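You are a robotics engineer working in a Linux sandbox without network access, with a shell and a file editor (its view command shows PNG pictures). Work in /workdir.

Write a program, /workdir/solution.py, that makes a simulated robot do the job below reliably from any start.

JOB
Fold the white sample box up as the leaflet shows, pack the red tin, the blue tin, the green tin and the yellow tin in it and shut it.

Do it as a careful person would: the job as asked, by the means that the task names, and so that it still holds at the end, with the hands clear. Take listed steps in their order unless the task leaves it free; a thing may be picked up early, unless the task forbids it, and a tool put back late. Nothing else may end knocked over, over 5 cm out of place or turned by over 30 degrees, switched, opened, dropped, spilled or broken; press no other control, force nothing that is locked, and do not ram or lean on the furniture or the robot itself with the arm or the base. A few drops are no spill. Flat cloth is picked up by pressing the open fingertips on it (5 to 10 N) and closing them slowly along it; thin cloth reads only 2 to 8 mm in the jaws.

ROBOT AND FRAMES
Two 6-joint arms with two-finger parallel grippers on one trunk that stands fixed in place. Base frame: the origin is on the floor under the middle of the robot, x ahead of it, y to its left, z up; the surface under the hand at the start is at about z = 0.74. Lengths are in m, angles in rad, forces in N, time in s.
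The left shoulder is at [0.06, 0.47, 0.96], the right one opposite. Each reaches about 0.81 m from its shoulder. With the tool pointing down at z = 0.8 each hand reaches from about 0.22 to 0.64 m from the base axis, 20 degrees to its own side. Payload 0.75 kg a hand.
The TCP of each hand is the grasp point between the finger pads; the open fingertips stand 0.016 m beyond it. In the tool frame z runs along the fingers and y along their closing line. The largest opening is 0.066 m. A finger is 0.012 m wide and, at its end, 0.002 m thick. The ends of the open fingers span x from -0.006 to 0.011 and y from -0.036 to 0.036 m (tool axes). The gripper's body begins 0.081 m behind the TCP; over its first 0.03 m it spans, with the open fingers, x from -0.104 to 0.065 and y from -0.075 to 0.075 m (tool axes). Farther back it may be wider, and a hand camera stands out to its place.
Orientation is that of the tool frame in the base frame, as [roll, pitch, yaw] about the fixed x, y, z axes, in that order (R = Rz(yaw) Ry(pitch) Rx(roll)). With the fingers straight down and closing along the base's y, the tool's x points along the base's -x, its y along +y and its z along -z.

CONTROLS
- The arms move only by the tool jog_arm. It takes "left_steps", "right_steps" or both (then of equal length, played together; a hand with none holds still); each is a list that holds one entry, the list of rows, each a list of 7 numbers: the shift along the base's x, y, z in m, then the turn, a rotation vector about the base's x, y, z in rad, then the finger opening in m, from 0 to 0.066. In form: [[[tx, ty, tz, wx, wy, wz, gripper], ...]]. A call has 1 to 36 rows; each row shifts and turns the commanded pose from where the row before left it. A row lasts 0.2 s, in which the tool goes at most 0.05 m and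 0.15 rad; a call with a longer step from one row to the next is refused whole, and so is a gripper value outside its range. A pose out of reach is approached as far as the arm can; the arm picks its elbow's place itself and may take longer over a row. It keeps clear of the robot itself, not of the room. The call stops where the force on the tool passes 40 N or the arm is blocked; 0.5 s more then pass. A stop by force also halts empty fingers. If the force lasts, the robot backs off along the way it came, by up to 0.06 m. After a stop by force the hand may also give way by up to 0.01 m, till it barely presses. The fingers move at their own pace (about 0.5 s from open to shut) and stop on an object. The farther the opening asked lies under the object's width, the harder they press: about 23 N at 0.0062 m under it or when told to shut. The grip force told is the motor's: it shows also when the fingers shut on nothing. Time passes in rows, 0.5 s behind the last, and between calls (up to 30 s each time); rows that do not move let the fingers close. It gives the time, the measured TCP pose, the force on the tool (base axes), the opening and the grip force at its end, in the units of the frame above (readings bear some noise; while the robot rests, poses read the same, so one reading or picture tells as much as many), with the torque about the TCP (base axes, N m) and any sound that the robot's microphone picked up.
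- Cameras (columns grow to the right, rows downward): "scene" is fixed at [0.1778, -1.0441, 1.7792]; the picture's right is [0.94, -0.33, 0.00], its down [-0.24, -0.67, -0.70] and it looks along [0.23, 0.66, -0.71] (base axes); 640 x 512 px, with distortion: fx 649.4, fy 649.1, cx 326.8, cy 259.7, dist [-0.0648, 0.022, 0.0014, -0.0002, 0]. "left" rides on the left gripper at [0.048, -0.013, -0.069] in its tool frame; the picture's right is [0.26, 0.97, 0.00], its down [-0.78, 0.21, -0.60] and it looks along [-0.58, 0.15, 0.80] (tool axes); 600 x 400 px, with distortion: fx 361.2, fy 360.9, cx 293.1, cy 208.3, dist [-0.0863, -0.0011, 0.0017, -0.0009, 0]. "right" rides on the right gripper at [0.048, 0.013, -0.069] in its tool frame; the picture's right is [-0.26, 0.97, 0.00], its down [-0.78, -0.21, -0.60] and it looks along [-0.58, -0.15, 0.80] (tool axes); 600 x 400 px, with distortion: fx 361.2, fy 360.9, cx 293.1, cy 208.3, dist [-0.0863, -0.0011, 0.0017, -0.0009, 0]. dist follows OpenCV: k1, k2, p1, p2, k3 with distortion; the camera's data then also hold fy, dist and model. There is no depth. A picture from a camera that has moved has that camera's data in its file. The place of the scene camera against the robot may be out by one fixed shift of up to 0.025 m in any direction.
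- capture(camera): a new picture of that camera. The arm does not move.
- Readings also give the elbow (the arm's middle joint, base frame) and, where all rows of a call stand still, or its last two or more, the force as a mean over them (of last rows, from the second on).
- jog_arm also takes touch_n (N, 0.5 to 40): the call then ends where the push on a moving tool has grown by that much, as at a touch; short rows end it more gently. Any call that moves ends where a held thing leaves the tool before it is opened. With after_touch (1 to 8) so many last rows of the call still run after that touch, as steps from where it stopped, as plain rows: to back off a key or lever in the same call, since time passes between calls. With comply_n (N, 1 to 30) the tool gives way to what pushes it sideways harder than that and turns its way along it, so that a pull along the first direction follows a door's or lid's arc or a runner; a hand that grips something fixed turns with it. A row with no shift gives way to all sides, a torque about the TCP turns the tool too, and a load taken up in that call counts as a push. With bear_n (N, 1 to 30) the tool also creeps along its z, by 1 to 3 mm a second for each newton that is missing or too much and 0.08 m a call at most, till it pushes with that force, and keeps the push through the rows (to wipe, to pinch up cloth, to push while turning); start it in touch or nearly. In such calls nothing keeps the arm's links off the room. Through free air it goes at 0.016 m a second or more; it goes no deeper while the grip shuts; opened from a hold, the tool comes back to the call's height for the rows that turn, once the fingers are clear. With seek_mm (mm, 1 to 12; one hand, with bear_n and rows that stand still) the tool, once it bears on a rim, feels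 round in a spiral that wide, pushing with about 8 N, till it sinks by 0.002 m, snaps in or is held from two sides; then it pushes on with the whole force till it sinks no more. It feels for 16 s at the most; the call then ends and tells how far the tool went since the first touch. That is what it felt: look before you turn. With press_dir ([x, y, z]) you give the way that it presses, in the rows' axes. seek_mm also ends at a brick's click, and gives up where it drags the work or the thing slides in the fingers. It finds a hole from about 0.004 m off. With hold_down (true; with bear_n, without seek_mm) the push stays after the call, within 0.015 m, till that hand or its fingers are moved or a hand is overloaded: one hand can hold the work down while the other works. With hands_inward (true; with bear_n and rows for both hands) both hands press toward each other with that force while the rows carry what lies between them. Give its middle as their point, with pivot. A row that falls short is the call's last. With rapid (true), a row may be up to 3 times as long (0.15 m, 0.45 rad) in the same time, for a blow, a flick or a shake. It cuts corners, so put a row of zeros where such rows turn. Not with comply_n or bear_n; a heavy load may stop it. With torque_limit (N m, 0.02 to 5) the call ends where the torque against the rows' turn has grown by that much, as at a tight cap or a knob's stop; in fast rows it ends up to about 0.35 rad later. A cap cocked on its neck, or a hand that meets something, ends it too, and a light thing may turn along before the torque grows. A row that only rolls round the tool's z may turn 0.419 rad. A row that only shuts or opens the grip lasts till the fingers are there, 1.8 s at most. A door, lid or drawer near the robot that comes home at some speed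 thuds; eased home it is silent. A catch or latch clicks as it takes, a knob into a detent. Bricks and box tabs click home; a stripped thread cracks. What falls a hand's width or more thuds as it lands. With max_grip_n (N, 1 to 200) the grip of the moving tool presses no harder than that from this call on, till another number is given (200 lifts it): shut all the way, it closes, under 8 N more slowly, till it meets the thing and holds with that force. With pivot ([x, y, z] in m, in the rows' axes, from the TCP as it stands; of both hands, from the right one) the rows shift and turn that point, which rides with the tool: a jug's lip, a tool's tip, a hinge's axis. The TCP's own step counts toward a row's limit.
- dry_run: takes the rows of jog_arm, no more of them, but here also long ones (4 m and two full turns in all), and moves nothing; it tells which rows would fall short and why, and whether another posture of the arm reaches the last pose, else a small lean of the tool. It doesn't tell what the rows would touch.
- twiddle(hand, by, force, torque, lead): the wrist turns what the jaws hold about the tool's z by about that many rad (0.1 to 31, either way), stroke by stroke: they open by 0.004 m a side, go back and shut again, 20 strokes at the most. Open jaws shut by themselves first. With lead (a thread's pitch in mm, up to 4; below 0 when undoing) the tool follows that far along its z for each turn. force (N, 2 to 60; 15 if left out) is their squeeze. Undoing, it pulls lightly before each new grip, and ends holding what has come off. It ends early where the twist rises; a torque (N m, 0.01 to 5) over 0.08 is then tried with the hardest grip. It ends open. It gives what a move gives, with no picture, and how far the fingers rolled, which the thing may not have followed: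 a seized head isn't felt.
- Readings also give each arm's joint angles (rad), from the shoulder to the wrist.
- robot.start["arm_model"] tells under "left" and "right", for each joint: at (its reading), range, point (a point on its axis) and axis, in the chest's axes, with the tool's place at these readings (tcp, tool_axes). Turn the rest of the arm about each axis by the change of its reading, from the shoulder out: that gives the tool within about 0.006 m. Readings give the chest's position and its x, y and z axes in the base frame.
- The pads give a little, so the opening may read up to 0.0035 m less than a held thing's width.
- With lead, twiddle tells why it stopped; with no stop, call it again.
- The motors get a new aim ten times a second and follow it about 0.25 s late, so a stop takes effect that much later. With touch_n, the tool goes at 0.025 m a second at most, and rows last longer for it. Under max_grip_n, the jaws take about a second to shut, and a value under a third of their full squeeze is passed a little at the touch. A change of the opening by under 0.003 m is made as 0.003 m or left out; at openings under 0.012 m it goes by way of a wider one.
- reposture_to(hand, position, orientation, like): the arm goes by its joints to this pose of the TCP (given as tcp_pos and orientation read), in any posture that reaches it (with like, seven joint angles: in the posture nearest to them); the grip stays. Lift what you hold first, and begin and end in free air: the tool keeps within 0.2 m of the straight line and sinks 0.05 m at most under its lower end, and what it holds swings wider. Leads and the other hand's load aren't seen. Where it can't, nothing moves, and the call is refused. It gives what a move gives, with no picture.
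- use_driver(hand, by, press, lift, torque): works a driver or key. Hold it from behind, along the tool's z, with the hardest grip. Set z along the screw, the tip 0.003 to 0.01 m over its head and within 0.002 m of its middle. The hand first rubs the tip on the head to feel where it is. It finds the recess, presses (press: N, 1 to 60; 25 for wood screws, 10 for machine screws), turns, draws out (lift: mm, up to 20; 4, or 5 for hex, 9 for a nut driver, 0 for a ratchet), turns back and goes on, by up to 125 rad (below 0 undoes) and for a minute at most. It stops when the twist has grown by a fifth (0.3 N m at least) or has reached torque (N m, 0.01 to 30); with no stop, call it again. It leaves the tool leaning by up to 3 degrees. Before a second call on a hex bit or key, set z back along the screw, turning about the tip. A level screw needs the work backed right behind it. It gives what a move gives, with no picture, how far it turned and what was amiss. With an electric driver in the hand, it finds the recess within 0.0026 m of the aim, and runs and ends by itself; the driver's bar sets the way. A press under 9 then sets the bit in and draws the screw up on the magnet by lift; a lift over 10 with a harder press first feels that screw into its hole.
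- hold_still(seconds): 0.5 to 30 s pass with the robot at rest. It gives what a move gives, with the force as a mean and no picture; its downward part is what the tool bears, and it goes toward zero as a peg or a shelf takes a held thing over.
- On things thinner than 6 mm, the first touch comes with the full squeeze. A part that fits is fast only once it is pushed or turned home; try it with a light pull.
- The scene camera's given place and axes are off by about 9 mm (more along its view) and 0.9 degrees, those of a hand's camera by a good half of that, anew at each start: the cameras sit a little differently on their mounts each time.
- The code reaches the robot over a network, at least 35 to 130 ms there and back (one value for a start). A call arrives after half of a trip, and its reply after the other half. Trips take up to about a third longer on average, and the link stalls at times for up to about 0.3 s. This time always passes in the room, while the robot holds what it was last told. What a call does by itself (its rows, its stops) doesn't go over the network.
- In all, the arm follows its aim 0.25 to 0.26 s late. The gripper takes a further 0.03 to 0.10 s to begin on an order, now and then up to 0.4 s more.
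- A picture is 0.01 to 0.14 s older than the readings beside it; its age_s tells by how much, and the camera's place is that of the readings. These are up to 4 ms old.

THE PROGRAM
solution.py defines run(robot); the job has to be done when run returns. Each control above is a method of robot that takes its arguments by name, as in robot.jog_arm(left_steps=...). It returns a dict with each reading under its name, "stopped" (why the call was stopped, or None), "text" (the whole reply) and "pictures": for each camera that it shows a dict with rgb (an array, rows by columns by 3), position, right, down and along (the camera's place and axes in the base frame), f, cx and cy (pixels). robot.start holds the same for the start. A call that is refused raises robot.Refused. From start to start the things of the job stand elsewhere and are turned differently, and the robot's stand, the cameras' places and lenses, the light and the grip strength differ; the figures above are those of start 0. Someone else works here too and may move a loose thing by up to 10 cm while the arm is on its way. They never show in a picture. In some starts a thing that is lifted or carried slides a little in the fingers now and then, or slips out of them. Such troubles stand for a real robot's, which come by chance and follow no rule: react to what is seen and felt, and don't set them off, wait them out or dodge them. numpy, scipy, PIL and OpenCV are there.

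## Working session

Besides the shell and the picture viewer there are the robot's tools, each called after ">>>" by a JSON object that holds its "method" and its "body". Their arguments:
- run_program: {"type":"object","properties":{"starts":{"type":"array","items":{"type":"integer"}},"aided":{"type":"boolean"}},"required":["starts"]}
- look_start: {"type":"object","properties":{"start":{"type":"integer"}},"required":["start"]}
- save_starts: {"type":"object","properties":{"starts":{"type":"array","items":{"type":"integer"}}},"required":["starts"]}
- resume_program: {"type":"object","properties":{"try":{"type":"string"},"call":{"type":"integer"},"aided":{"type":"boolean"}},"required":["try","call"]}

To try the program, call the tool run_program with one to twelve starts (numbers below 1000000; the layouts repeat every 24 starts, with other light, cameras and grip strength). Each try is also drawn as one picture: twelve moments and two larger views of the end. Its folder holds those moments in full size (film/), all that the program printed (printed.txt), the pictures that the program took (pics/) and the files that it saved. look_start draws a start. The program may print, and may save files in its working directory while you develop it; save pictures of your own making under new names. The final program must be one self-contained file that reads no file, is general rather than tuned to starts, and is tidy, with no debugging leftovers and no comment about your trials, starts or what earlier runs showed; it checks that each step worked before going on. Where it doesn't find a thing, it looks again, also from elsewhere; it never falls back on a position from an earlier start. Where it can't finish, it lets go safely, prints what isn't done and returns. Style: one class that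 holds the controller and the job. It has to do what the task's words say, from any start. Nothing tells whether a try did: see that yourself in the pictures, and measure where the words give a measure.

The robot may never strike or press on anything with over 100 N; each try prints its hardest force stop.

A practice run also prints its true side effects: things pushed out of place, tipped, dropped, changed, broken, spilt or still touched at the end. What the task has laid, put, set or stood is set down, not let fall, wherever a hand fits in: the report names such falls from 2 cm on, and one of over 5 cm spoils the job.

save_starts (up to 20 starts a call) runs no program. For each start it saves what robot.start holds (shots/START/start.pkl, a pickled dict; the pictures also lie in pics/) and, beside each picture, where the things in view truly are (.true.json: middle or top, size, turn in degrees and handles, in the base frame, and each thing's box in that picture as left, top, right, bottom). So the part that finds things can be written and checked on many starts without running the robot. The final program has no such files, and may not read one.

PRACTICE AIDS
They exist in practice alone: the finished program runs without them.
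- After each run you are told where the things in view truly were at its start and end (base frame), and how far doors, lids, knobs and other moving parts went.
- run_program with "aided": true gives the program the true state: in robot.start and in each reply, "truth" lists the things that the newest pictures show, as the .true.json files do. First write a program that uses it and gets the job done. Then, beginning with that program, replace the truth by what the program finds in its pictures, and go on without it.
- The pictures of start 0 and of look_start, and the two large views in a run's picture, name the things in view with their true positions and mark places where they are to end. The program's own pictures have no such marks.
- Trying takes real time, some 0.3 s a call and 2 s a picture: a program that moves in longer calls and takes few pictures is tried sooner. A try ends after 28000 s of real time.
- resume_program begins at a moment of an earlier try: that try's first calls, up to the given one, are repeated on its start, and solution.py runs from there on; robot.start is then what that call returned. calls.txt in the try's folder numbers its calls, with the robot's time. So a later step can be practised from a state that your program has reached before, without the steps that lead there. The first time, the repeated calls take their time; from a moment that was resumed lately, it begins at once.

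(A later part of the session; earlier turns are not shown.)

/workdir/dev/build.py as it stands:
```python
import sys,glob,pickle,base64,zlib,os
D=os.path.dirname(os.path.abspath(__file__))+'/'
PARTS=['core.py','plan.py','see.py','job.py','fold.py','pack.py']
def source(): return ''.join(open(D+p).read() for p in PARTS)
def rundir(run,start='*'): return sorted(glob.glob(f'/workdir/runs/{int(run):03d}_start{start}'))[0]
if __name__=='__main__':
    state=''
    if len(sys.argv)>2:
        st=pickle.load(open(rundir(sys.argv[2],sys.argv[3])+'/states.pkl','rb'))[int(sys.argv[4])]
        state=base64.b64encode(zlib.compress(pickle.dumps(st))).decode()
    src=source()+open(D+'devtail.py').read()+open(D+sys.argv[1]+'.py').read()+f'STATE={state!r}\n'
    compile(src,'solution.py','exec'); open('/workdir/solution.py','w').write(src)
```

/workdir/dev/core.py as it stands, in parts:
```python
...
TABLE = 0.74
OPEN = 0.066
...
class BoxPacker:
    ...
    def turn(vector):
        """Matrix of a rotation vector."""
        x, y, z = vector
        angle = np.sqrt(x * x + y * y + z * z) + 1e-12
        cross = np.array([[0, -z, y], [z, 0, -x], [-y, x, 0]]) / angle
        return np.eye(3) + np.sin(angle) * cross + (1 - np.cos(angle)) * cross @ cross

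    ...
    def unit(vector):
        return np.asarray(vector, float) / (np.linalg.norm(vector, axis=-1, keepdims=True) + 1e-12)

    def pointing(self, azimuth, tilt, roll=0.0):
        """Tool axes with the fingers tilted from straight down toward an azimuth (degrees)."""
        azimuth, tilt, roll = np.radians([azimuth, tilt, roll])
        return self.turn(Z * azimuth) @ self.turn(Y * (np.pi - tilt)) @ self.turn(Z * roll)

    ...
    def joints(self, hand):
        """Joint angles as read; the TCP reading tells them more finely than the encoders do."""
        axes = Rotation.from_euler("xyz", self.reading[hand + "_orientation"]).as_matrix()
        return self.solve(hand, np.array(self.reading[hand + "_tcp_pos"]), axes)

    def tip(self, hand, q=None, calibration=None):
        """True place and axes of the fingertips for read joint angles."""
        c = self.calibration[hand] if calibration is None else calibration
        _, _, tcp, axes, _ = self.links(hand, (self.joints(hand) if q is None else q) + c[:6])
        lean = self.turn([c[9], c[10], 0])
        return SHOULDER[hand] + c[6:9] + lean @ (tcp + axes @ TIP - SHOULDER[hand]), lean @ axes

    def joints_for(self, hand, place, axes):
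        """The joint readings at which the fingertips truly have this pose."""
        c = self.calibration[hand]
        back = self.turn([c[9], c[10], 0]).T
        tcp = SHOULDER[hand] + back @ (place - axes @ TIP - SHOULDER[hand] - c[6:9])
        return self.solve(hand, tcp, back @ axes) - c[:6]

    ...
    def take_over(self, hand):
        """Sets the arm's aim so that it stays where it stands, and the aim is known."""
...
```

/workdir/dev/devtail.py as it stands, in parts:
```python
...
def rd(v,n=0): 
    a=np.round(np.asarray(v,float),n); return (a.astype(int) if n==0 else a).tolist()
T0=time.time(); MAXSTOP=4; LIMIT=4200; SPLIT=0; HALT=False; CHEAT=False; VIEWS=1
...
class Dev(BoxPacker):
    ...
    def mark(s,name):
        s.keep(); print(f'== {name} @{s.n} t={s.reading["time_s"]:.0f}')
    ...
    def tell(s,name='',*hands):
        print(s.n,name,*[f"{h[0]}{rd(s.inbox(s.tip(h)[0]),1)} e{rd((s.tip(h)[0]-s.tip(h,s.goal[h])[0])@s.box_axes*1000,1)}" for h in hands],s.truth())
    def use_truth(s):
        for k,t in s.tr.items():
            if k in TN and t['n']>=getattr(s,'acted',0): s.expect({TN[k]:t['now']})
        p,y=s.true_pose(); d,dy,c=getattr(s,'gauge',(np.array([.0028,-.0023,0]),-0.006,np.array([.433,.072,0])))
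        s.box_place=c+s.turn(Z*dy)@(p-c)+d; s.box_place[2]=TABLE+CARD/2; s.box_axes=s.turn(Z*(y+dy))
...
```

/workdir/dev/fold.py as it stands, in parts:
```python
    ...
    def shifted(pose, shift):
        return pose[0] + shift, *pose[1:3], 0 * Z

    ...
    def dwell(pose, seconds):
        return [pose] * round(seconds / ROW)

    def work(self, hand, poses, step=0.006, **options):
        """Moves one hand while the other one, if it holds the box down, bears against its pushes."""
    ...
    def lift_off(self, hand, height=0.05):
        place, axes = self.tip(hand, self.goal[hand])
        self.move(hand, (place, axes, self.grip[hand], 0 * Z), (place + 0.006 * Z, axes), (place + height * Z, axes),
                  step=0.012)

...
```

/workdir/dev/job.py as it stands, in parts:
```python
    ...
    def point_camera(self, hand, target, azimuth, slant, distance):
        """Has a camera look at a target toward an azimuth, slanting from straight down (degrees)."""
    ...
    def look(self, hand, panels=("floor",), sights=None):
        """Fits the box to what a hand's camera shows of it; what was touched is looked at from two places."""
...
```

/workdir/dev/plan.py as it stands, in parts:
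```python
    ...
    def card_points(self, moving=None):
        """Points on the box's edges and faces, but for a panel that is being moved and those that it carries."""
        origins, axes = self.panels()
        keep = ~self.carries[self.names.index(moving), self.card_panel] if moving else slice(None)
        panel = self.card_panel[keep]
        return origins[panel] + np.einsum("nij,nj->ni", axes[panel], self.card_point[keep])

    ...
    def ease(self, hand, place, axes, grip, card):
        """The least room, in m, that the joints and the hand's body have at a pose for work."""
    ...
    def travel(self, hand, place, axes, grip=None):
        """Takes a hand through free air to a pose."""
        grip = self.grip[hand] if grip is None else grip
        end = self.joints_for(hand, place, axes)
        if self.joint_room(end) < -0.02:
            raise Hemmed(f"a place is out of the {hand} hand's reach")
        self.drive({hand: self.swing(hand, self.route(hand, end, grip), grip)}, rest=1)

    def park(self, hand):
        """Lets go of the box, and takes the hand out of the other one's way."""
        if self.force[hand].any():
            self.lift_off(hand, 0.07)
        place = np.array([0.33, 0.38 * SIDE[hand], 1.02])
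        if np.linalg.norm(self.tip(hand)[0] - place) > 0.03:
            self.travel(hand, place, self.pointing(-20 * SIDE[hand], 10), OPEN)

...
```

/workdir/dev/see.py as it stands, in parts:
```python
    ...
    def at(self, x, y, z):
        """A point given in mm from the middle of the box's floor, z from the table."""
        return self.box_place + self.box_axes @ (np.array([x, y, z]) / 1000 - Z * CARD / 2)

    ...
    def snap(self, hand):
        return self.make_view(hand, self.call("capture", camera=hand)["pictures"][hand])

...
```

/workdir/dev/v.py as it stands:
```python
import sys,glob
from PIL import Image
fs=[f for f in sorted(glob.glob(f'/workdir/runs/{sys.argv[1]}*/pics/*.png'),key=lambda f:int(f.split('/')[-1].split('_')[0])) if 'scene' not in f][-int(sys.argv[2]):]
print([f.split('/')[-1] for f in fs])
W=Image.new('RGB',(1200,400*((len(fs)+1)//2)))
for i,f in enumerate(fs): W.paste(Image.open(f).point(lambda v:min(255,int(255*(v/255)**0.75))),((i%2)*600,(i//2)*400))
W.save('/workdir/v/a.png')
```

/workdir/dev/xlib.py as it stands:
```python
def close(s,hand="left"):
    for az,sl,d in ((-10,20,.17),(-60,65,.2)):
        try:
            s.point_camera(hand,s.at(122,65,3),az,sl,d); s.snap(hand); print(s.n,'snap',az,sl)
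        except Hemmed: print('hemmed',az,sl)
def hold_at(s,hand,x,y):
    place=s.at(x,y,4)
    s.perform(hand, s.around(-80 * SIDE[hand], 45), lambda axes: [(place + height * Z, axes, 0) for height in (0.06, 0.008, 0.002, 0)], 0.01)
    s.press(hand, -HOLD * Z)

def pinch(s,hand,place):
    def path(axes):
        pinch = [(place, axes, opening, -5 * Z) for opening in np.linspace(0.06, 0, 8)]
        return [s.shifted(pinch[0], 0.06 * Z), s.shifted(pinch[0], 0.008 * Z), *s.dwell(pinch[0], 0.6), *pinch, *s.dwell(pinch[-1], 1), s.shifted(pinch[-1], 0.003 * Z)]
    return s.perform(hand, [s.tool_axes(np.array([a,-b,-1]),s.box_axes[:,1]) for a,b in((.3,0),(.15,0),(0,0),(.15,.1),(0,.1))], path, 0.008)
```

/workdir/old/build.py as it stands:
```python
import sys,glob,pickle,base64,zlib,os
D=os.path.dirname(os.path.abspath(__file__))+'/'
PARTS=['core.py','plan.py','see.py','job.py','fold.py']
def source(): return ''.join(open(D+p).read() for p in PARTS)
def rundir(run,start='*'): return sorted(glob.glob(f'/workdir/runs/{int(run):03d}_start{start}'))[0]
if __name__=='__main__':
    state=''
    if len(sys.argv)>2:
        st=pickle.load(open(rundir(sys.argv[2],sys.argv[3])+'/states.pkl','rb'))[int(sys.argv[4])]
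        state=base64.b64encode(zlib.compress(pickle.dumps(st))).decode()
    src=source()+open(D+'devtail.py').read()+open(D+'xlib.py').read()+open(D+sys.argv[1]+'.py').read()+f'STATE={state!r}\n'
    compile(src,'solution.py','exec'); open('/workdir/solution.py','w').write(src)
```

>>> {"method": "resume_program", "body": {"try": "084_start26", "call": 88, "aided": true}}

```text
start 26: the program ran to its end; ended at 243 s after 2 calls; force stops 0; side effects: sample box is still touched; picture: runs/085_start26/film.png
truly, at the start (base frame, m): white sample box middle [0.471, -0.059, 0.745], turned -4.0 degrees; red tin middle [0.319, -0.265, 0.754], turned -101.0 degrees; white sample box inside top [0.471, -0.057, 0.747], turned -4.0 degrees; blue tin middle [0.397, -0.264, 0.754], turned -92.0 degrees; green tin middle [0.475, -0.263, 0.754], turned -83.0 degrees; yellow tin middle [0.553, -0.262, 0.754], turned -74.0 degrees; tin carrier middle [0.436, -0.264, 0.743], turned -89.0 degrees; green cloth middle [0.46, -0.464, 0.758], its own corners [[0.438, -0.356, 0.741], [0.443, -0.473, 0.745], [0.451, -0.629, 0.741], [0.55, -0.395, 0.741]], 38% lying open; white sample box inner wall middle [0.46, -0.205, 0.746], turned to 0.3 degrees (shut 90.0, open 0.0); white sample box wall top middle [0.462, -0.183, 0.746], turned to 0.4 degrees (shut 90.0, open 0.0); white sample box left front ear middle [0.353, -0.153, 0.742], turned to 0.6 degrees (shut 90.0, open 0.0); white sample box front wall middle [0.464, -0.16, 0.745], turned to 0.8 degrees (shut 90.0, open 0.0); white sample box left side middle [0.36, -0.051, 0.742], turned to 0.0 degrees (shut 90.0, open 0.0); white sample box left back ear middle [0.368, 0.05, 0.743], turned to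 -0.0 degrees (shut 90.0, open 0.0); white sample box right front ear middle [0.574, -0.169, 0.748], turned to -0.0 degrees (shut 90.0, open 0.0); white sample box left lid wing middle [0.385, 0.148, 0.742], turned to 0.1 degrees (shut 90.0, open 0.0)
truly, at the end (base frame, m): white sample box middle [0.416, -0.009, 0.741], turned -4.0 degrees; red tin middle [0.319, -0.265, 0.754], turned -101.0 degrees; white sample box inside top [0.416, -0.007, 0.743], turned -4.0 degrees; blue tin middle [0.397, -0.264, 0.754], turned -92.0 degrees; green tin middle [0.475, -0.263, 0.754], turned -83.0 degrees; yellow tin middle [0.553, -0.262, 0.754], turned -74.0 degrees; white sample box back wall middle [0.424, 0.092, 0.741], turned to 0.0 degrees (shut 90.0, open 0.0); white sample box right side middle [0.527, -0.017, 0.743], turned to 5.5 degrees (shut 90.0, open 0.0); white sample box right back ear middle [0.534, 0.083, 0.745], turned to 4.5 degrees (shut 90.0, open 0.0); white sample box front wall middle [0.409, -0.11, 0.742], turned to 0.5 degrees (shut 90.0, open 0.0); white sample box lid middle [0.431, 0.188, 0.741], turned to -0.0 degrees (shut 90.0, open 0.0); white sample box right front ear middle [0.519, -0.119, 0.744], turned to 0.6 degrees (shut 90.0, open 0.0); white sample box left side middle [0.305, -0.001, 0.742], turned to 0.4 degrees (shut 90.0, open 0.0); white sample box right lid wing middle [0.532, 0.183, 0.742], turned to 0.3 degrees (shut 90.0, open 0.0); white sample box left back ear middle [0.313, 0.099, 0.742], turned to 0.1 degrees (shut 90.0, open 0.0); white sample box wall top middle [0.407, -0.133, 0.742], turned to 0.7 degrees (shut 90.0, open 0.0)
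truly, parts that move: white sample box inner wall turns from 90 (shut) to 0 (open) degrees: 0.3 at the start, 0.3 to 0.9 on the way, 0.9 at the end; white sample box wall top turns from 90 (shut) to 0 (open) degrees: 0.4 at the start, 0.4 to 0.7 on the way, 0.7 at the end; white sample box left front ear turns from 90 (shut) to 0 (open) degrees: 0.6 at the start, 0.6 to 0.7 on the way, 0.7 at the end; white sample box front wall turns from 90 (shut) to 0 (open) degrees: 0.8 at the start, 0.5 to 0.8 on the way, 0.5 at the end; white sample box left side turns from 90 (shut) to 0 (open) degrees: 0 at the start, 0 to 0.4 on the way, 0.4 at the end; white sample box left back ear turns from 90 (shut) to 0 (open) degrees: -0 at the start, -0 to 0.1 on the way, 0.1 at the end; white sample box right front ear turns from 90 (shut) to 0 (open) degrees: -0 at the start, -0 to 0.6 on the way, 0.6 at the end; white sample box left lid wing turns from 90 (shut) to 0 (open) degrees: 0.1 at the start, 0.1 to 0.1 on the way, 0.1 at the end
90 seen box [416, -9, 741] y-4 t0 wL?=1 beR=4 sR=6
[ 0.4015 -0.0107  0.7412] -4.445803119034723
  why (joints, room, card, arm): [129, -3, 7, 154, 48, 127, 40, 72, -8] at [0, 2, 0, 2, 0, 2, 2, 2, 0]
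  why (joints, room, card, arm): [129, 1, 16, 154, 51, 37, 40, 58, -19] at [0, 2, 0, 2, 2, 0, 2, 2, 0]
Traceback (most recent call last): 2044, in run 2067, in exp 2061, in pinch 1106, in perform 1994, in choose 426, in choose
<run_path>.Hemmed: the left hand has no room for its work

 0@0 1@31
90  box [416, -9, 741] y-4 t0 wL?=1 beR=4 sR=6
== end @90 t=243
```

```bash
cd /workdir && python3 - <<'E'
src=open('dev/xg.py').read().split('def exp')[0]
open('dev/xlib.py','w').write(src)
src+='''
def exp(s):
    global LIMIT; LIMIT=2400
    s.lift_off("right",0.02); s.park("left"); hold_at(s,"right",-40,58); s.look("left"); s.tell('held','right'); s.mark('held')
    place=s.at(143,76,4)
    axes=pinch(s,"left",place,-20,40); s.tell('pinched','left','right'); print(s.reading['left_grip_width'],time.time()-T0); s.snap('left'); s.mark('pinched')
    out=s.box_axes[:,0]
    for pull in (3,6,9,12,15,15):
        here=s.tip('left')[0]
        if (here-place)@out>0.05: break
        s.work('left',s.dwell((place+((here-place)@out+0.008)*out+0.005*Z,axes,0,pull*out),0.8))
        s.tell(f'pull {pull}','left','right'); print(s.reading['left_grip_width'],s.reading['left_wrist_force'],round(time.time()-T0)); s.snap('left')
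'''
open('dev/xi.py','w').write(src)
E
python3 dev/build.py xi 84 26 88 && echo built
```

```text
built
```

>>> {"method": "resume_program", "body": {"try": "084_start26", "call": 88, "aided": true}}

```text
start 26: the program ran to its end; ended at 281 s after 19 calls; force stops 0; side effects: sample box left side is still touched; shirt is still touched; picture: runs/086_start26/film.png
truly, at the start (base frame, m): white sample box middle [0.471, -0.059, 0.745], turned -4.0 degrees; red tin middle [0.319, -0.265, 0.754], turned -101.0 degrees; white sample box inside top [0.471, -0.057, 0.747], turned -4.0 degrees; blue tin middle [0.397, -0.264, 0.754], turned -92.0 degrees; green tin middle [0.475, -0.263, 0.754], turned -83.0 degrees; yellow tin middle [0.553, -0.262, 0.754], turned -74.0 degrees; tin carrier middle [0.436, -0.264, 0.743], turned -89.0 degrees; green cloth middle [0.46, -0.464, 0.758], its own corners [[0.438, -0.356, 0.741], [0.443, -0.473, 0.745], [0.451, -0.629, 0.741], [0.55, -0.395, 0.741]], 38% lying open; white sample box inner wall middle [0.46, -0.205, 0.746], turned to 0.3 degrees (shut 90.0, open 0.0); white sample box wall top middle [0.462, -0.183, 0.746], turned to 0.4 degrees (shut 90.0, open 0.0); white sample box left front ear middle [0.353, -0.153, 0.742], turned to 0.6 degrees (shut 90.0, open 0.0); white sample box front wall middle [0.464, -0.16, 0.745], turned to 0.8 degrees (shut 90.0, open 0.0); white sample box left side middle [0.36, -0.051, 0.742], turned to 0.0 degrees (shut 90.0, open 0.0); white sample box left back ear middle [0.368, 0.05, 0.743], turned to -0.0 degrees (shut 90.0, open 0.0); white sample box right front ear middle [0.574, -0.169, 0.748], turned to -0.0 degrees (shut 90.0, open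 0.0); white sample box left lid wing middle [0.385, 0.148, 0.742], turned to 0.1 degrees (shut 90.0, open 0.0)
truly, at the end (base frame, m): white sample box middle [0.469, 0.015, 0.746], turned 1.0 degrees; red tin middle [0.319, -0.265, 0.754], turned -101.0 degrees; white sample box inside top [0.469, 0.017, 0.748], turned 1.0 degrees; blue tin middle [0.397, -0.264, 0.754], turned -92.0 degrees; green tin middle [0.475, -0.263, 0.754], turned -83.0 degrees; yellow tin middle [0.553, -0.262, 0.754], turned -74.0 degrees; white sample box left side middle [0.358, 0.012, 0.741], turned to 3.0 degrees (shut 90.0, open 0.0); white sample box right back ear middle [0.577, 0.118, 0.753], turned to 1.2 degrees (shut 90.0, open 0.0); white sample box left back ear middle [0.356, 0.113, 0.742], turned to 0.3 degrees (shut 90.0, open 0.0); white sample box right side middle [0.58, 0.018, 0.752], turned to 0.4 degrees (shut 90.0, open 0.0); white sample box back wall middle [0.467, 0.116, 0.747], turned to 0.6 degrees (shut 90.0, open 0.0); blue work t-shirt middle [0.702, 0.007, 0.772], its own corners (two of the hem, then the upper outer ends) [[0.78, -0.004, 0.741], [0.585, 0.051, 0.764], [0.613, 0.101, 0.755], [0.71, 0.039, 0.741]], the middle of its top edge [0.67, 0.107, 0.742], 14% lying open; white sample box right lid wing middle [0.566, 0.217, 0.753], turned to 0.3 degrees (shut 90.0, open 0.0); white sample box left front ear middle [0.361, -0.09, 0.742], turned to 0.5 degrees (shut 90.0, open 0.0); white sample box left lid wing middle [0.363, 0.212, 0.742], turned to 1.2 degrees (shut 90.0, open 0.0); white sample box front wall middle [0.472, -0.086, 0.747], turned to 0.4 degrees (shut 90.0, open 0.0)
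truly, parts that move: white sample box inner wall turns from 90 (shut) to 0 (open) degrees: 0.3 at the start, 0.3 to 0.8 on the way, 0.8 at the end; white sample box wall top turns from 90 (shut) to 0 (open) degrees: 0.4 at the start, 0.4 to 0.7 on the way, 0.6 at the end; white sample box left front ear turns from 90 (shut) to 0 (open) degrees: 0.6 at the start, 0.5 to 0.6 on the way, 0.5 at the end; white sample box front wall turns from 90 (shut) to 0 (open) degrees: 0.8 at the start, 0.3 to 0.8 on the way, 0.4 at the end; white sample box left side turns from 90 (shut) to 0 (open) degrees: 0 at the start, 0 to 3 on the way, 3 at the end; white sample box left back ear turns from 90 (shut) to 0 (open) degrees: -0 at the start, -0 to 0.3 on the way, 0.3 at the end; white sample box right front ear turns from 90 (shut) to 0 (open) degrees: -0 at the start, -0 to -0 on the way, -0 at the end; white sample box left lid wing turns from 90 (shut) to 0 (open) degrees: 0.1 at the start, 0.1 to 1.2 on the way, 1.2 at the end
94 held r[-47.7, 44.9, 4.3] e[1.8, 1.2, 0.6] box [434, 7, 742] y1 t0 wL=1 beR=5 sR=4
== held @94 t=250
96 pinched l[143.2, 75.1, 6.2] e[0.2, -0.9, -0.8] r[-46.6, 45.4, 4.3] e[2.9, 1.7, 0.7] box [434, 8, 741] y2 t0 wL?=1 beR=3 sR=4
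0.0056 209.36981081962585
== pinched @97 t=272
98 pull 3 l[150.4, 75.0, 8.1] e[-0.8, -1.0, -0.9] r[-49.2, 47.0, 4.0] e[0.2, 3.3, 0.3] box [434, 8, 741] y2 t0 wL=1 beR=2 sR=3
0.0049 [-15.9, 10.8, 5.6] 252
100 pull 6 l[156.3, 74.5, 8.4] e[-2.2, -1.5, -0.6] r[-53.6, 49.3, 4.1] e[-4.2, 5.7, 0.5] box [436, 8, 742] y1 t0 wL=1 sR=3
0.0049 [-18.6, 10.1, 4.7] 292
102 pull 9 l[165.4, 76.3, 9.4] e[1.1, 0.3, 0.4] r[-58.6, 52.1, 4.1] e[-9.1, 8.5, 0.5] box [443, 9, 742] y1 t0 wL=1 sR=3
0.0049 [-20.7, 11.2, 4.5] 324
104 pull 12 l[177.0, 77.5, 12.0] e[3.6, 1.5, 3.0] r[-62.6, 54.1, 4.2] e[-13.1, 10.5, 0.6] box [452, 11, 743] y1 t1 sL=1 wL=1 beR=1 sR=2
0.0049 [-23.7, 10.8, 4.8] 361
106 pull 15 l[194.1, 81.6, 17.0] e[9.2, 5.6, 8.0] r[-66.6, 56.1, 4.2] e[-17.1, 12.4, 0.5] box [469, 15, 746] y1 t3 sL=3 wL=1 beR=1
0.0049 [-15.4, 5.4, 4.3] 398
 0@0 1@31
107  box [469, 15, 746] y1 t3 sL=3 wL=1 beR=1
== end @107 t=280
```

```bash
cd /workdir && python3 - <<'E'
src=open('dev/xlib.py').read()
src+='''
def exp(s):
    global LIMIT; LIMIT=2400
    hand="left"; place=s.at(143,73,0); place[2]=TABLE+0.003
    def path(axes):
        axes=axes@s.turn(Z*(-2.85-s.joints_for(hand,place,axes)[5]))
        pinch = [(place, axes, opening, -5 * Z) for opening in np.linspace(OPEN, 0, 8)]
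        return [s.shifted(pinch[0], 0.06 * Z), s.shifted(pinch[0], 0.008 * Z), *s.dwell(pinch[0], 0.6), *pinch, *s.dwell(pinch[-1], 1)]
    for tilt in (15,18,21,24,27,30):
        axes=s.pointing(-40,tilt); axes=path(axes)[0][1]
        e=min(s.ease(hand,place,axes@s.turn(Z*a),0,s.card_points()) for a in np.linspace(0,5.7,12)); q=s.joints_for(hand,place,axes)
        print(tilt,rd(e*1000),rd(q,2))
        if e>0.01 and q[2]>0.6: break
    poses=path(axes); s.travel(hand,*poses[0][:3]); s.work(hand,poses[1:],0.008)
    s.tell('pinched','left','right'); print(s.reading['left_grip_width'],time.time()-T0); s.snap('left'); s.mark('pinched')
    for roll in np.linspace(0,5.7,7)[1:]:
        s.work(hand,[(place,axes@s.turn(Z*roll),0,-3*Z)],0.008)
        s.tell(f'roll {roll:.1f}','left','right'); print(s.reading['left_grip_width'],s.reading['left_wrist_force'],s.reading['left_wrist_torque'],rd(s.joints(hand)[5]-s.goal[hand][5],3),round(time.time()-T0)); s.snap('left')
'''
open('dev/xj.py','w').write(src)
E
python3 dev/build.py xj 83 26 67 && echo built
```

```text
built
```

>>> {"method": "resume_program", "body": {"try": "083_start26", "call": 67, "aided": true}}

```text
start 26: the program ran to its end; ended at 220 s after 15 calls; force stops 0; side effects: shirt was pushed out of place; sample box is still touched; shirt is still touched; picture: runs/087_start26/film.png
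truly, at the start (base frame, m): white sample box middle [0.471, -0.059, 0.745], turned -4.0 degrees; red tin middle [0.319, -0.265, 0.754], turned -101.0 degrees; white sample box inside top [0.471, -0.057, 0.747], turned -4.0 degrees; blue tin middle [0.397, -0.264, 0.754], turned -92.0 degrees; green tin middle [0.475, -0.263, 0.754], turned -83.0 degrees; yellow tin middle [0.553, -0.262, 0.754], turned -74.0 degrees; tin carrier middle [0.436, -0.264, 0.743], turned -89.0 degrees; green cloth middle [0.46, -0.464, 0.758], its own corners [[0.438, -0.356, 0.741], [0.443, -0.473, 0.745], [0.451, -0.629, 0.741], [0.55, -0.395, 0.741]], 38% lying open; white sample box inner wall middle [0.46, -0.205, 0.746], turned to 0.3 degrees (shut 90.0, open 0.0); white sample box wall top middle [0.462, -0.183, 0.746], turned to 0.4 degrees (shut 90.0, open 0.0); white sample box left front ear middle [0.353, -0.153, 0.742], turned to 0.6 degrees (shut 90.0, open 0.0); white sample box front wall middle [0.464, -0.16, 0.745], turned to 0.8 degrees (shut 90.0, open 0.0); white sample box left side middle [0.36, -0.051, 0.742], turned to 0.0 degrees (shut 90.0, open 0.0); white sample box left back ear middle [0.368, 0.05, 0.743], turned to -0.0 degrees (shut 90.0, open 0.0); white sample box right front ear middle [0.574, -0.169, 0.748], turned to -0.0 degrees (shut 90.0, open 0.0); white sample box left lid wing middle [0.385, 0.148, 0.742], turned to 0.1 degrees (shut 90.0, open 0.0)
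truly, at the end (base frame, m): white sample box middle [0.421, -0.008, 0.741], turned -8.0 degrees; red tin middle [0.319, -0.265, 0.754], turned -101.0 degrees; white sample box inside top [0.421, -0.006, 0.743], turned -8.0 degrees; blue tin middle [0.397, -0.264, 0.754], turned -92.0 degrees; green tin middle [0.475, -0.263, 0.754], turned -83.0 degrees; yellow tin middle [0.553, -0.262, 0.754], turned -74.0 degrees; white sample box right back ear middle [0.544, 0.077, 0.743], turned to -0.5 degrees (shut 90.0, open 0.0); white sample box left side middle [0.31, 0.007, 0.742], turned to 0.5 degrees (shut 90.0, open 0.0); white sample box back wall middle [0.434, 0.093, 0.742], turned to 0.1 degrees (shut 90.0, open 0.0); white sample box right side middle [0.531, -0.023, 0.743], turned to 5.8 degrees (shut 90.0, open 0.0); white sample box left back ear middle [0.325, 0.107, 0.742], turned to 0.1 degrees (shut 90.0, open 0.0); white sample box right lid wing middle [0.549, 0.176, 0.742], turned to 0.3 degrees (shut 90.0, open 0.0); blue work t-shirt middle [0.666, 0.011, 0.771], its own corners (two of the hem, then the upper outer ends) [[0.772, -0.011, 0.741], [0.537, 0.034, 0.746], [0.543, 0.047, 0.749], [0.703, 0.038, 0.741]], the middle of its top edge [0.669, 0.107, 0.75], 15% lying open; white sample box front wall middle [0.407, -0.108, 0.742], turned to 0.6 degrees (shut 90.0, open 0.0); white sample box left front ear middle [0.297, -0.094, 0.742], turned to 0.5 degrees (shut 90.0, open 0.0); white sample box wall top middle [0.403, -0.131, 0.742], turned to 0.8 degrees (shut 90.0, open 0.0)
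truly, parts that move: white sample box inner wall turns from 90 (shut) to 0 (open) degrees: 0.3 at the start, 0.3 to 1 on the way, 0.9 at the end; white sample box wall top turns from 90 (shut) to 0 (open) degrees: 0.4 at the start, 0.4 to 0.9 on the way, 0.8 at the end; white sample box left front ear turns from 90 (shut) to 0 (open) degrees: 0.6 at the start, 0.5 to 0.7 on the way, 0.5 at the end; white sample box front wall turns from 90 (shut) to 0 (open) degrees: 0.8 at the start, 0.5 to 0.8 on the way, 0.6 at the end; white sample box left side turns from 90 (shut) to 0 (open) degrees: 0 at the start, 0 to 0.5 on the way, 0.5 at the end; white sample box left back ear turns from 90 (shut) to 0 (open) degrees: -0 at the start, -0 to 0.1 on the way, 0.1 at the end; white sample box right front ear turns from 90 (shut) to 0 (open) degrees: -0 at the start, -0 to 0.7 on the way, 0.7 at the end; white sample box left lid wing turns from 90 (shut) to 0 (open) degrees: 0.1 at the start, 0.1 to 0.1 on the way, 0.1 at the end
15 9 [-0.68, 1.11, 0.75, -0.0, 0.99, -2.85]
18 13 [-0.68, 1.05, 0.87, -0.0, 0.88, -2.85]
69 pinched l[140.0, 67.2, 2.2] e[-3.0, -5.8, -1.8] r[-29.7, 30.5, 3.8] e[2.5, 2.1, 1.2] box [415, -8, 742] y-3 t0 inner?=1 wL?=1 sR=2
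0.0057 188.7854781150818
== pinched @70 t=205
71 roll 1.0 l[133.6, 63.1, 2.1] e[-9.4, -9.9, -1.9] r[-29.4, 30.7, 4.0] e[2.8, 2.4, 1.4] box [415, -8, 742] y-3 t0 inner=1 wL?=1 sR=2
0.0071 [-3.4, -4.9, 7.8] [0.05, 0.37, 0.47] -0.037 252
73 roll 1.9 l[131.2, 59.8, 4.2] e[-11.8, -13.2, 0.1] r[-24.8, 28.4, 3.7] e[7.5, 0.1, 1.2] box [419, -11, 741] y-5 t0 inner=1 wL?=1 beR=4 sR=4
0.007 [-19.6, 9.9, 8.6] [-0.55, 0.32, 0.42] -0.036 318
75 roll 2.9 l[135.4, 62.5, 6.9] e[-7.6, -10.5, 2.8] r[-23.0, 27.9, 3.7] e[9.3, -0.5, 1.1] box [422, -10, 741] y-10 t0 inner?=1 wL?=1 sR=6
0.0076 [1.1, -4.6, 11.8] [-0.03, 0.78, 0.44] -0.034 391
77 roll 3.8 l[141.8, 69.3, 8.2] e[-1.2, -3.7, 4.1] r[-23.0, 27.7, 3.6] e[9.3, -0.6, 1.0] box [422, -11, 741] y-10 t0 inner?=1 wL?=1 sR=5
0.0052 [10.6, -9.5, -0.3] [-0.02, 0.26, 0.26] -0.024 460
79 roll 4.8 l[146.6, 70.0, 11.1] e[3.6, -3.0, 7.0] r[-23.3, 28.1, 3.7] e[9.0, -0.3, 1.2] box [422, -10, 741] y-10 t0 inner?=1 wL?=1 sR=6
0.005 [21.5, -18.0, -2.9] [0.14, 0.07, 0.2] -0.022 529
81 roll 5.7 l[147.2, 69.1, 13.9] e[4.2, -3.9, 9.9] r[-25.6, 29.0, 3.6] e[6.7, 0.7, 1.1] box [421, -8, 741] y-8 t0 wL?=1 sR=6
0.0064 [15.5, -15.2, -0.4] [0.0, 0.35, 0.42] -0.033 609
 0@0 1@31
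82  box [421, -8, 741] y-8 t0 wL?=1 sR=6
== end @82 t=220
```

```bash
cd /workdir && python3 dev/v.py 087 7
```

```text
['093_left.png', '095_left.png', '098_left.png', '100_left.png', '102_left.png', '104_left.png', '106_left.png']
```

View /workdir/v/a.png

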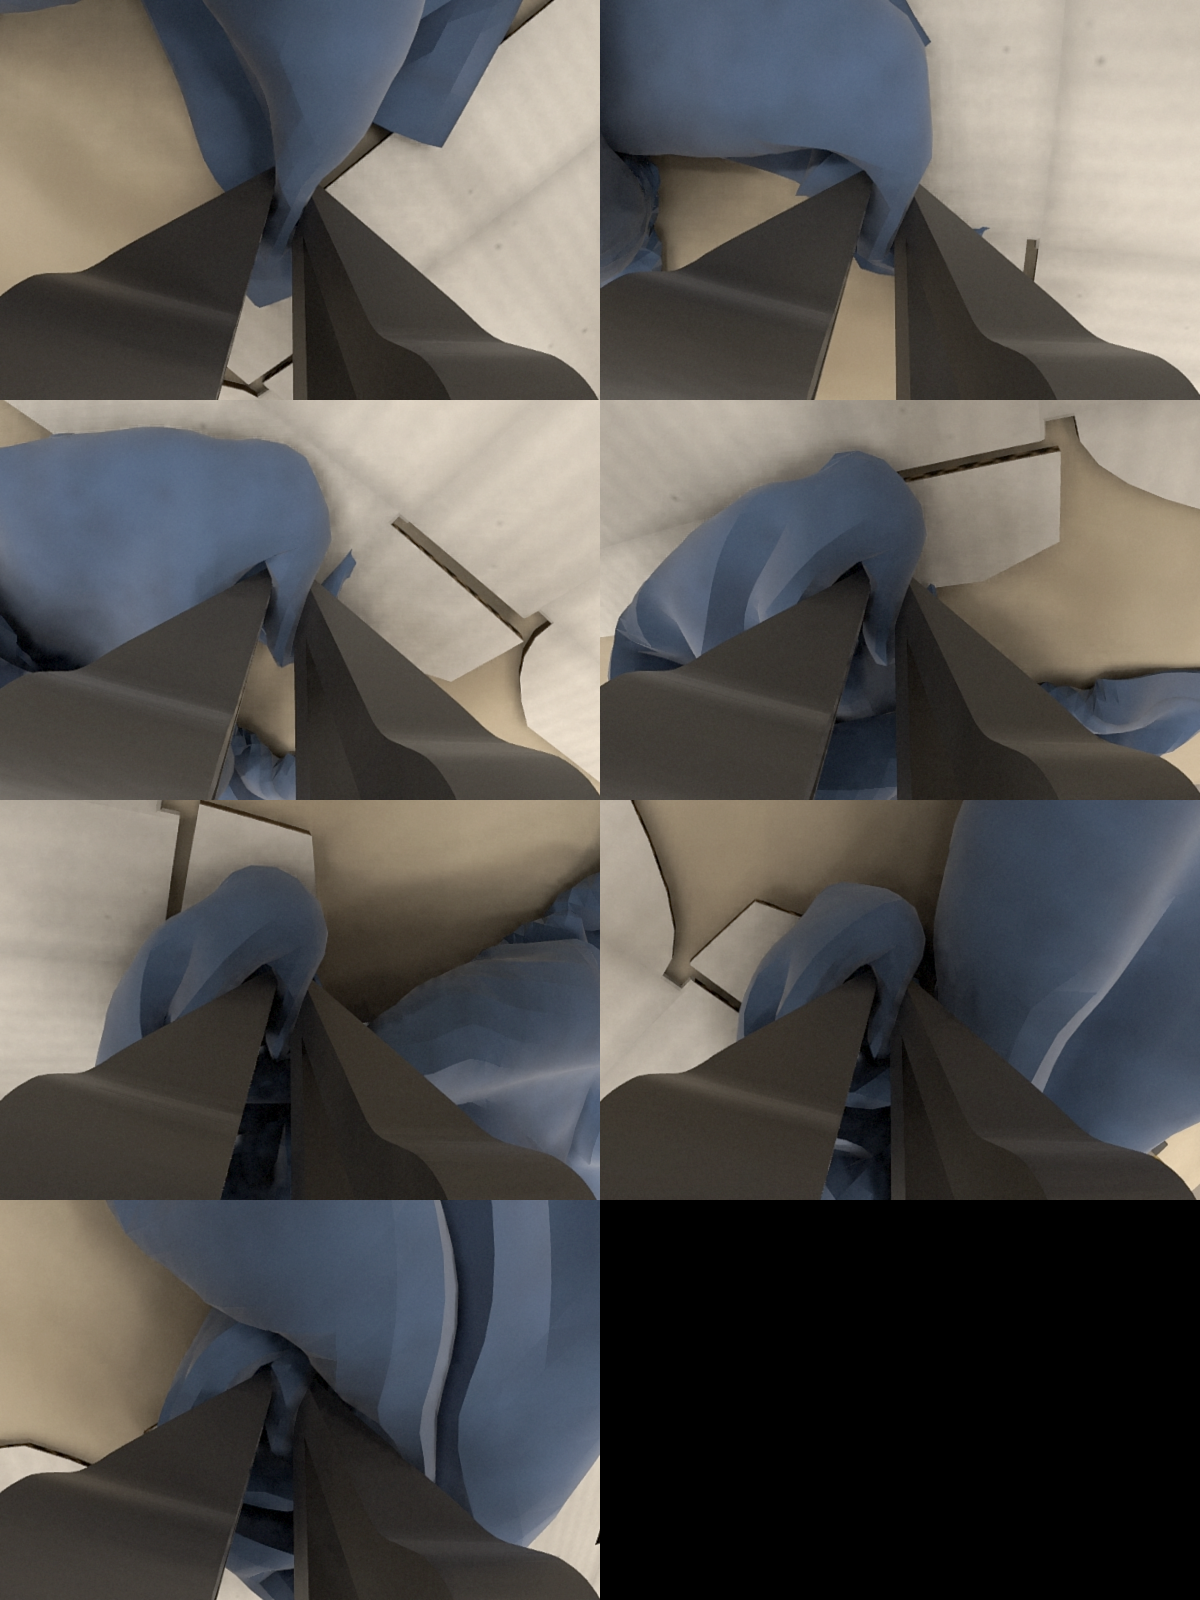

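```bash
cd /workdir && python3 - <<'E'
src=open('dev/xlib.py').read()
src+='''
def shirt(s):
    t=s.tr.get('blue work t-shirt'); print('shirt',t['n'],t['centre'],rd(np.linalg.norm(np.array(t['centre'][:2])-[.716,-.020])*1000))
def exp(s):
    global LIMIT; LIMIT=2400
    hand="left"; place,axes=s.tip(hand,s.goal[hand]); shirt(s)
    away=s.unit([1,-0.35,0])
    for d,roll in((0.015,0),(0.03,-0.8),(0.05,-2.2),(0.065,-3.8)):
        lean=s.turn(s.unit(np.cross(away,Z))*d*4)
        s.work(hand,[(place+d*away+0.006*Z,lean@axes@s.turn(Z*roll),0,2*away)],0.008)
        s.tell(f'd {d}','left','right'); print(s.reading['left_grip_width'],s.reading['left_wrist_force'],s.reading['left_wrist_torque'],round(time.time()-T0)); s.snap('left'); shirt(s)
    here,axes=s.tip(hand,s.goal[hand])
    s.work(hand,[*s.dwell((here,axes,0.04,0*Z),1),(here+0.07*Z-0.02*away,axes)],0.012)
    close(s); shirt(s)
'''
open('dev/xk.py','w').write(src)
E
python3 dev/build.py xk 87 26 78 && echo built
```

```text
built
```

>>> {"method": "resume_program", "body": {"try": "087_start26", "call": 78, "aided": true}}

```text
start 26: the program ran to its end; ended at 222 s after 7 calls; force stops 1, the hardest at 40 N; side effects: shirt is still touched; picture: runs/088_start26/film.png
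truly, at the start (base frame, m): white sample box middle [0.471, -0.059, 0.745], turned -4.0 degrees; red tin middle [0.319, -0.265, 0.754], turned -101.0 degrees; white sample box inside top [0.471, -0.057, 0.747], turned -4.0 degrees; blue tin middle [0.397, -0.264, 0.754], turned -92.0 degrees; green tin middle [0.475, -0.263, 0.754], turned -83.0 degrees; yellow tin middle [0.553, -0.262, 0.754], turned -74.0 degrees; tin carrier middle [0.436, -0.264, 0.743], turned -89.0 degrees; green cloth middle [0.46, -0.464, 0.758], its own corners [[0.438, -0.356, 0.741], [0.443, -0.473, 0.745], [0.451, -0.629, 0.741], [0.55, -0.395, 0.741]], 38% lying open; white sample box inner wall middle [0.46, -0.205, 0.746], turned to 0.3 degrees (shut 90.0, open 0.0); white sample box wall top middle [0.462, -0.183, 0.746], turned to 0.4 degrees (shut 90.0, open 0.0); white sample box left front ear middle [0.353, -0.153, 0.742], turned to 0.6 degrees (shut 90.0, open 0.0); white sample box front wall middle [0.464, -0.16, 0.745], turned to 0.8 degrees (shut 90.0, open 0.0); white sample box left side middle [0.36, -0.051, 0.742], turned to 0.0 degrees (shut 90.0, open 0.0); white sample box left back ear middle [0.368, 0.05, 0.743], turned to -0.0 degrees (shut 90.0, open 0.0); white sample box right front ear middle [0.574, -0.169, 0.748], turned to -0.0 degrees (shut 90.0, open 0.0); white sample box left lid wing middle [0.385, 0.148, 0.742], turned to 0.1 degrees (shut 90.0, open 0.0)
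truly, at the end (base frame, m): white sample box middle [0.436, -0.016, 0.742], turned -15.0 degrees; red tin middle [0.319, -0.265, 0.754], turned -101.0 degrees; white sample box inside top [0.436, -0.015, 0.743], turned -15.0 degrees; blue tin middle [0.397, -0.264, 0.754], turned -92.0 degrees; green tin middle [0.475, -0.263, 0.754], turned -83.0 degrees; yellow tin middle [0.553, -0.262, 0.754], turned -74.0 degrees; white sample box right back ear middle [0.569, 0.052, 0.743], turned to -1.0 degrees (shut 90.0, open 0.0); white sample box left side middle [0.328, 0.013, 0.742], turned to 0.5 degrees (shut 90.0, open 0.0); white sample box right side middle [0.543, -0.045, 0.743], turned to 2.2 degrees (shut 90.0, open 0.0); white sample box back wall middle [0.462, 0.081, 0.742], turned to -0.0 degrees (shut 90.0, open 0.0); white sample box left back ear middle [0.355, 0.11, 0.742], turned to 0.3 degrees (shut 90.0, open 0.0); white sample box right lid wing middle [0.586, 0.15, 0.742], turned to 0.3 degrees (shut 90.0, open 0.0); blue work t-shirt middle [0.683, -0.001, 0.769], its own corners (two of the hem, then the upper outer ends) [[0.78, -0.005, 0.741], [0.55, -0.005, 0.746], [0.59, 0.012, 0.753], [0.706, 0.036, 0.741]], the middle of its top edge [0.668, 0.102, 0.746], 16% lying open; white sample box front wall middle [0.409, -0.114, 0.742], turned to 0.4 degrees (shut 90.0, open 0.0); white sample box left front ear middle [0.302, -0.086, 0.742], turned to 0.5 degrees (shut 90.0, open 0.0); white sample box wall top middle [0.403, -0.136, 0.742], turned to 0.7 degrees (shut 90.0, open 0.0)
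truly, parts that move: white sample box inner wall turns from 90 (shut) to 0 (open) degrees: 0.3 at the start, 0.3 to 1 on the way, 0.9 at the end; white sample box wall top turns from 90 (shut) to 0 (open) degrees: 0.4 at the start, 0.4 to 0.9 on the way, 0.7 at the end; white sample box left front ear turns from 90 (shut) to 0 (open) degrees: 0.6 at the start, 0.5 to 0.6 on the way, 0.5 at the end; white sample box front wall turns from 90 (shut) to 0 (open) degrees: 0.8 at the start, 0.4 to 0.8 on the way, 0.4 at the end; white sample box left side turns from 90 (shut) to 0 (open) degrees: 0 at the start, 0 to 0.5 on the way, 0.5 at the end; white sample box left back ear turns from 90 (shut) to 0 (open) degrees: -0 at the start, -0 to 0.3 on the way, 0.3 at the end; white sample box right front ear turns from 90 (shut) to 0 (open) degrees: -0 at the start, -0 to -0 on the way, -0 at the end; white sample box left lid wing turns from 90 (shut) to 0 (open) degrees: 0.1 at the start, 0.1 to 0.1 on the way, 0.1 at the end
shirt 78 [0.678, 0.005, 0.77] 45
79 d 0.015 l[150.8, 62.0, 8.9] e[-6.6, -6.8, -1.2] r[-21.5, 26.9, 3.8] e[10.8, -1.4, 1.2] box [424, -13, 741] y-12 t0 wL?=1 sR=4
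0.005 [-18.1, 9.4, 5.3] [0.14, 0.66, 0.01] 380
shirt 80 [0.679, 0.003, 0.77] 44
81 d 0.03 l[158.8, 52.0, 7.5] e[-13.0, -12.6, -2.6] r[-19.0, 26.0, 3.7] e[13.3, -2.4, 1.1] box [432, -16, 742] y-15 t0 wL?=1 sR=3
0.0056 [-26.2, 13.7, 6.9] [0.23, 0.76, -0.17] 438
shirt 82 [0.682, 0.0, 0.769] 39
83 STOP row 2 (left hand): the force on the tool passed i
Traceback (most recent call last): 2044, in run 2070, in exp 1990, in work 1102, in work 243, in drive 276, in play
<run_path>.Stopped: stopped in row 2 (left hand): the force on the tool passed its limit at 40 N (the readings are from after the stop); the commanded pose is now the measured one

 0@0 1@31
85  box [436, -16, 742] y-15 t0 wL?=1 beR=-1 sR=2
== end @85 t=222
```

```bash
cd /workdir && python3 dev/v.py 088 2
```

```text
['106_left.png', '108_left.png']
```

View /workdir/v/a.png

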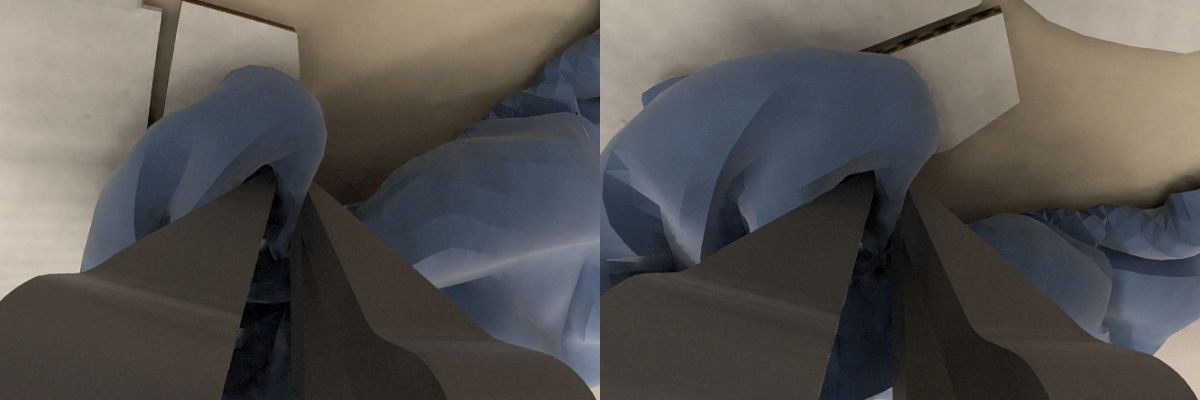

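```bash
cd /workdir && python3 - <<'E'
src=open('dev/xlib.py').read()+'''
def shirt(s):
    t=s.tr.get('blue work t-shirt'); print('shirt',t['n'],t['centre'],rd(np.linalg.norm(np.array(t['centre'][:2])-[.716,-.020])*1000))
'''
open('dev/xlib.py','w').write(src)
src+='''
def exp(s):
    global LIMIT; LIMIT=2400
    hand="left"; s.astray=(); 
    here,axes=s.tip(hand); s.goal[hand]=s.joints(hand); s.force[hand]=0*Z; s.take_over(hand)
    s.work(hand,[*s.dwell((here,axes,0.012,0*Z),0.6),(here+0.07*Z-0.02*X,axes)],0.012); s.tell('up','left')
    s.use_truth(); s.box_place[0]-=0.015
    for az,sl,d in ((-10,20,.17),(-60,65,.2),(-90,45,.17)):
        try:
            s.point_camera(hand,s.at(122,70,3),az,sl,d); s.snap(hand); print(s.n,'snap',az,sl)
        except Hemmed: print('hemmed',az,sl)
    shirt(s)
'''
open('dev/xk.py','w').write(src)
E
python3 dev/build.py xk 88 26 85 && echo built
```

```text
built
```

>>> {"method": "resume_program", "body": {"try": "088_start26", "call": 85, "aided": true}}

```text
start 26: the program ran to its end; ended at 243 s after 8 calls; force stops 1, the hardest at 40 N; side effects: sample box is still touched; picture: runs/089_start26/film.png
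truly, at the start (base frame, m): white sample box middle [0.471, -0.059, 0.745], turned -4.0 degrees; red tin middle [0.319, -0.265, 0.754], turned -101.0 degrees; white sample box inside top [0.471, -0.057, 0.747], turned -4.0 degrees; blue tin middle [0.397, -0.264, 0.754], turned -92.0 degrees; green tin middle [0.475, -0.263, 0.754], turned -83.0 degrees; yellow tin middle [0.553, -0.262, 0.754], turned -74.0 degrees; tin carrier middle [0.436, -0.264, 0.743], turned -89.0 degrees; green cloth middle [0.46, -0.464, 0.758], its own corners [[0.438, -0.356, 0.741], [0.443, -0.473, 0.745], [0.451, -0.629, 0.741], [0.55, -0.395, 0.741]], 38% lying open; white sample box inner wall middle [0.46, -0.205, 0.746], turned to 0.3 degrees (shut 90.0, open 0.0); white sample box wall top middle [0.462, -0.183, 0.746], turned to 0.4 degrees (shut 90.0, open 0.0); white sample box left front ear middle [0.353, -0.153, 0.742], turned to 0.6 degrees (shut 90.0, open 0.0); white sample box front wall middle [0.464, -0.16, 0.745], turned to 0.8 degrees (shut 90.0, open 0.0); white sample box left side middle [0.36, -0.051, 0.742], turned to 0.0 degrees (shut 90.0, open 0.0); white sample box left back ear middle [0.368, 0.05, 0.743], turned to -0.0 degrees (shut 90.0, open 0.0); white sample box right front ear middle [0.574, -0.169, 0.748], turned to -0.0 degrees (shut 90.0, open 0.0); white sample box left lid wing middle [0.385, 0.148, 0.742], turned to 0.1 degrees (shut 90.0, open 0.0)
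truly, at the end (base frame, m): white sample box middle [0.437, -0.016, 0.741], turned -15.0 degrees; red tin middle [0.319, -0.265, 0.754], turned -101.0 degrees; white sample box inside top [0.437, -0.015, 0.743], turned -15.0 degrees; blue tin middle [0.397, -0.264, 0.754], turned -92.0 degrees; green tin middle [0.475, -0.263, 0.754], turned -83.0 degrees; yellow tin middle [0.553, -0.262, 0.754], turned -74.0 degrees; white sample box left side middle [0.329, 0.012, 0.742], turned to 0.5 degrees (shut 90.0, open 0.0); white sample box right back ear middle [0.57, 0.052, 0.743], turned to 0.8 degrees (shut 90.0, open 0.0); white sample box back wall middle [0.463, 0.082, 0.742], turned to 0.0 degrees (shut 90.0, open 0.0); white sample box left back ear middle [0.356, 0.109, 0.742], turned to 0.3 degrees (shut 90.0, open 0.0); white sample box right lid wing middle [0.587, 0.15, 0.742], turned to 0.3 degrees (shut 90.0, open 0.0); white sample box front wall middle [0.411, -0.114, 0.742], turned to 0.4 degrees (shut 90.0, open 0.0); white sample box left front ear middle [0.303, -0.087, 0.742], turned to 0.5 degrees (shut 90.0, open 0.0); white sample box lid middle [0.488, 0.174, 0.742], turned to -0.1 degrees (shut 90.0, open 0.0); white sample box right side middle [0.544, -0.045, 0.743], turned to 4.2 degrees (shut 90.0, open 0.0); white sample box wall top middle [0.405, -0.136, 0.742], turned to 0.7 degrees (shut 90.0, open 0.0)
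truly, parts that move: white sample box inner wall turns from 90 (shut) to 0 (open) degrees: 0.3 at the start, 0.3 to 0.9 on the way, 0.9 at the end; white sample box wall top turns from 90 (shut) to 0 (open) degrees: 0.4 at the start, 0.4 to 0.9 on the way, 0.7 at the end; white sample box left front ear turns from 90 (shut) to 0 (open) degrees: 0.6 at the start, 0.5 to 0.6 on the way, 0.5 at the end; white sample box front wall turns from 90 (shut) to 0 (open) degrees: 0.8 at the start, 0.4 to 0.8 on the way, 0.4 at the end; white sample box left side turns from 90 (shut) to 0 (open) degrees: 0 at the start, 0 to 0.5 on the way, 0.5 at the end; white sample box left back ear turns from 90 (shut) to 0 (open) degrees: -0 at the start, -0 to 0.3 on the way, 0.3 at the end; white sample box right front ear turns from 90 (shut) to 0 (open) degrees: -0 at the start, -0 to -0 on the way, -0 at the end; white sample box left lid wing turns from 90 (shut) to 0 (open) degrees: 0.1 at the start, 0.1 to 0.1 on the way, 0.1 at the end
87 up l[139.2, 46.2, 77.8] e[-0.1, -0.2, 0.1] box [437, -17, 741] y-15 t0 wL?=1 sR=4
89 snap -10 20
91 snap -60 65
93 snap -90 45
shirt 87 [0.682, -0.001, 0.77] 39
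 0@0 1@31
93  box [437, -16, 741] y-15 t0 wL?=1 sR=4
== end @93 t=242
```

```bash
cd /workdir && python3 dev/v.py 089 3
```

```text
['117_left.png', '119_left.png', '121_left.png']
```

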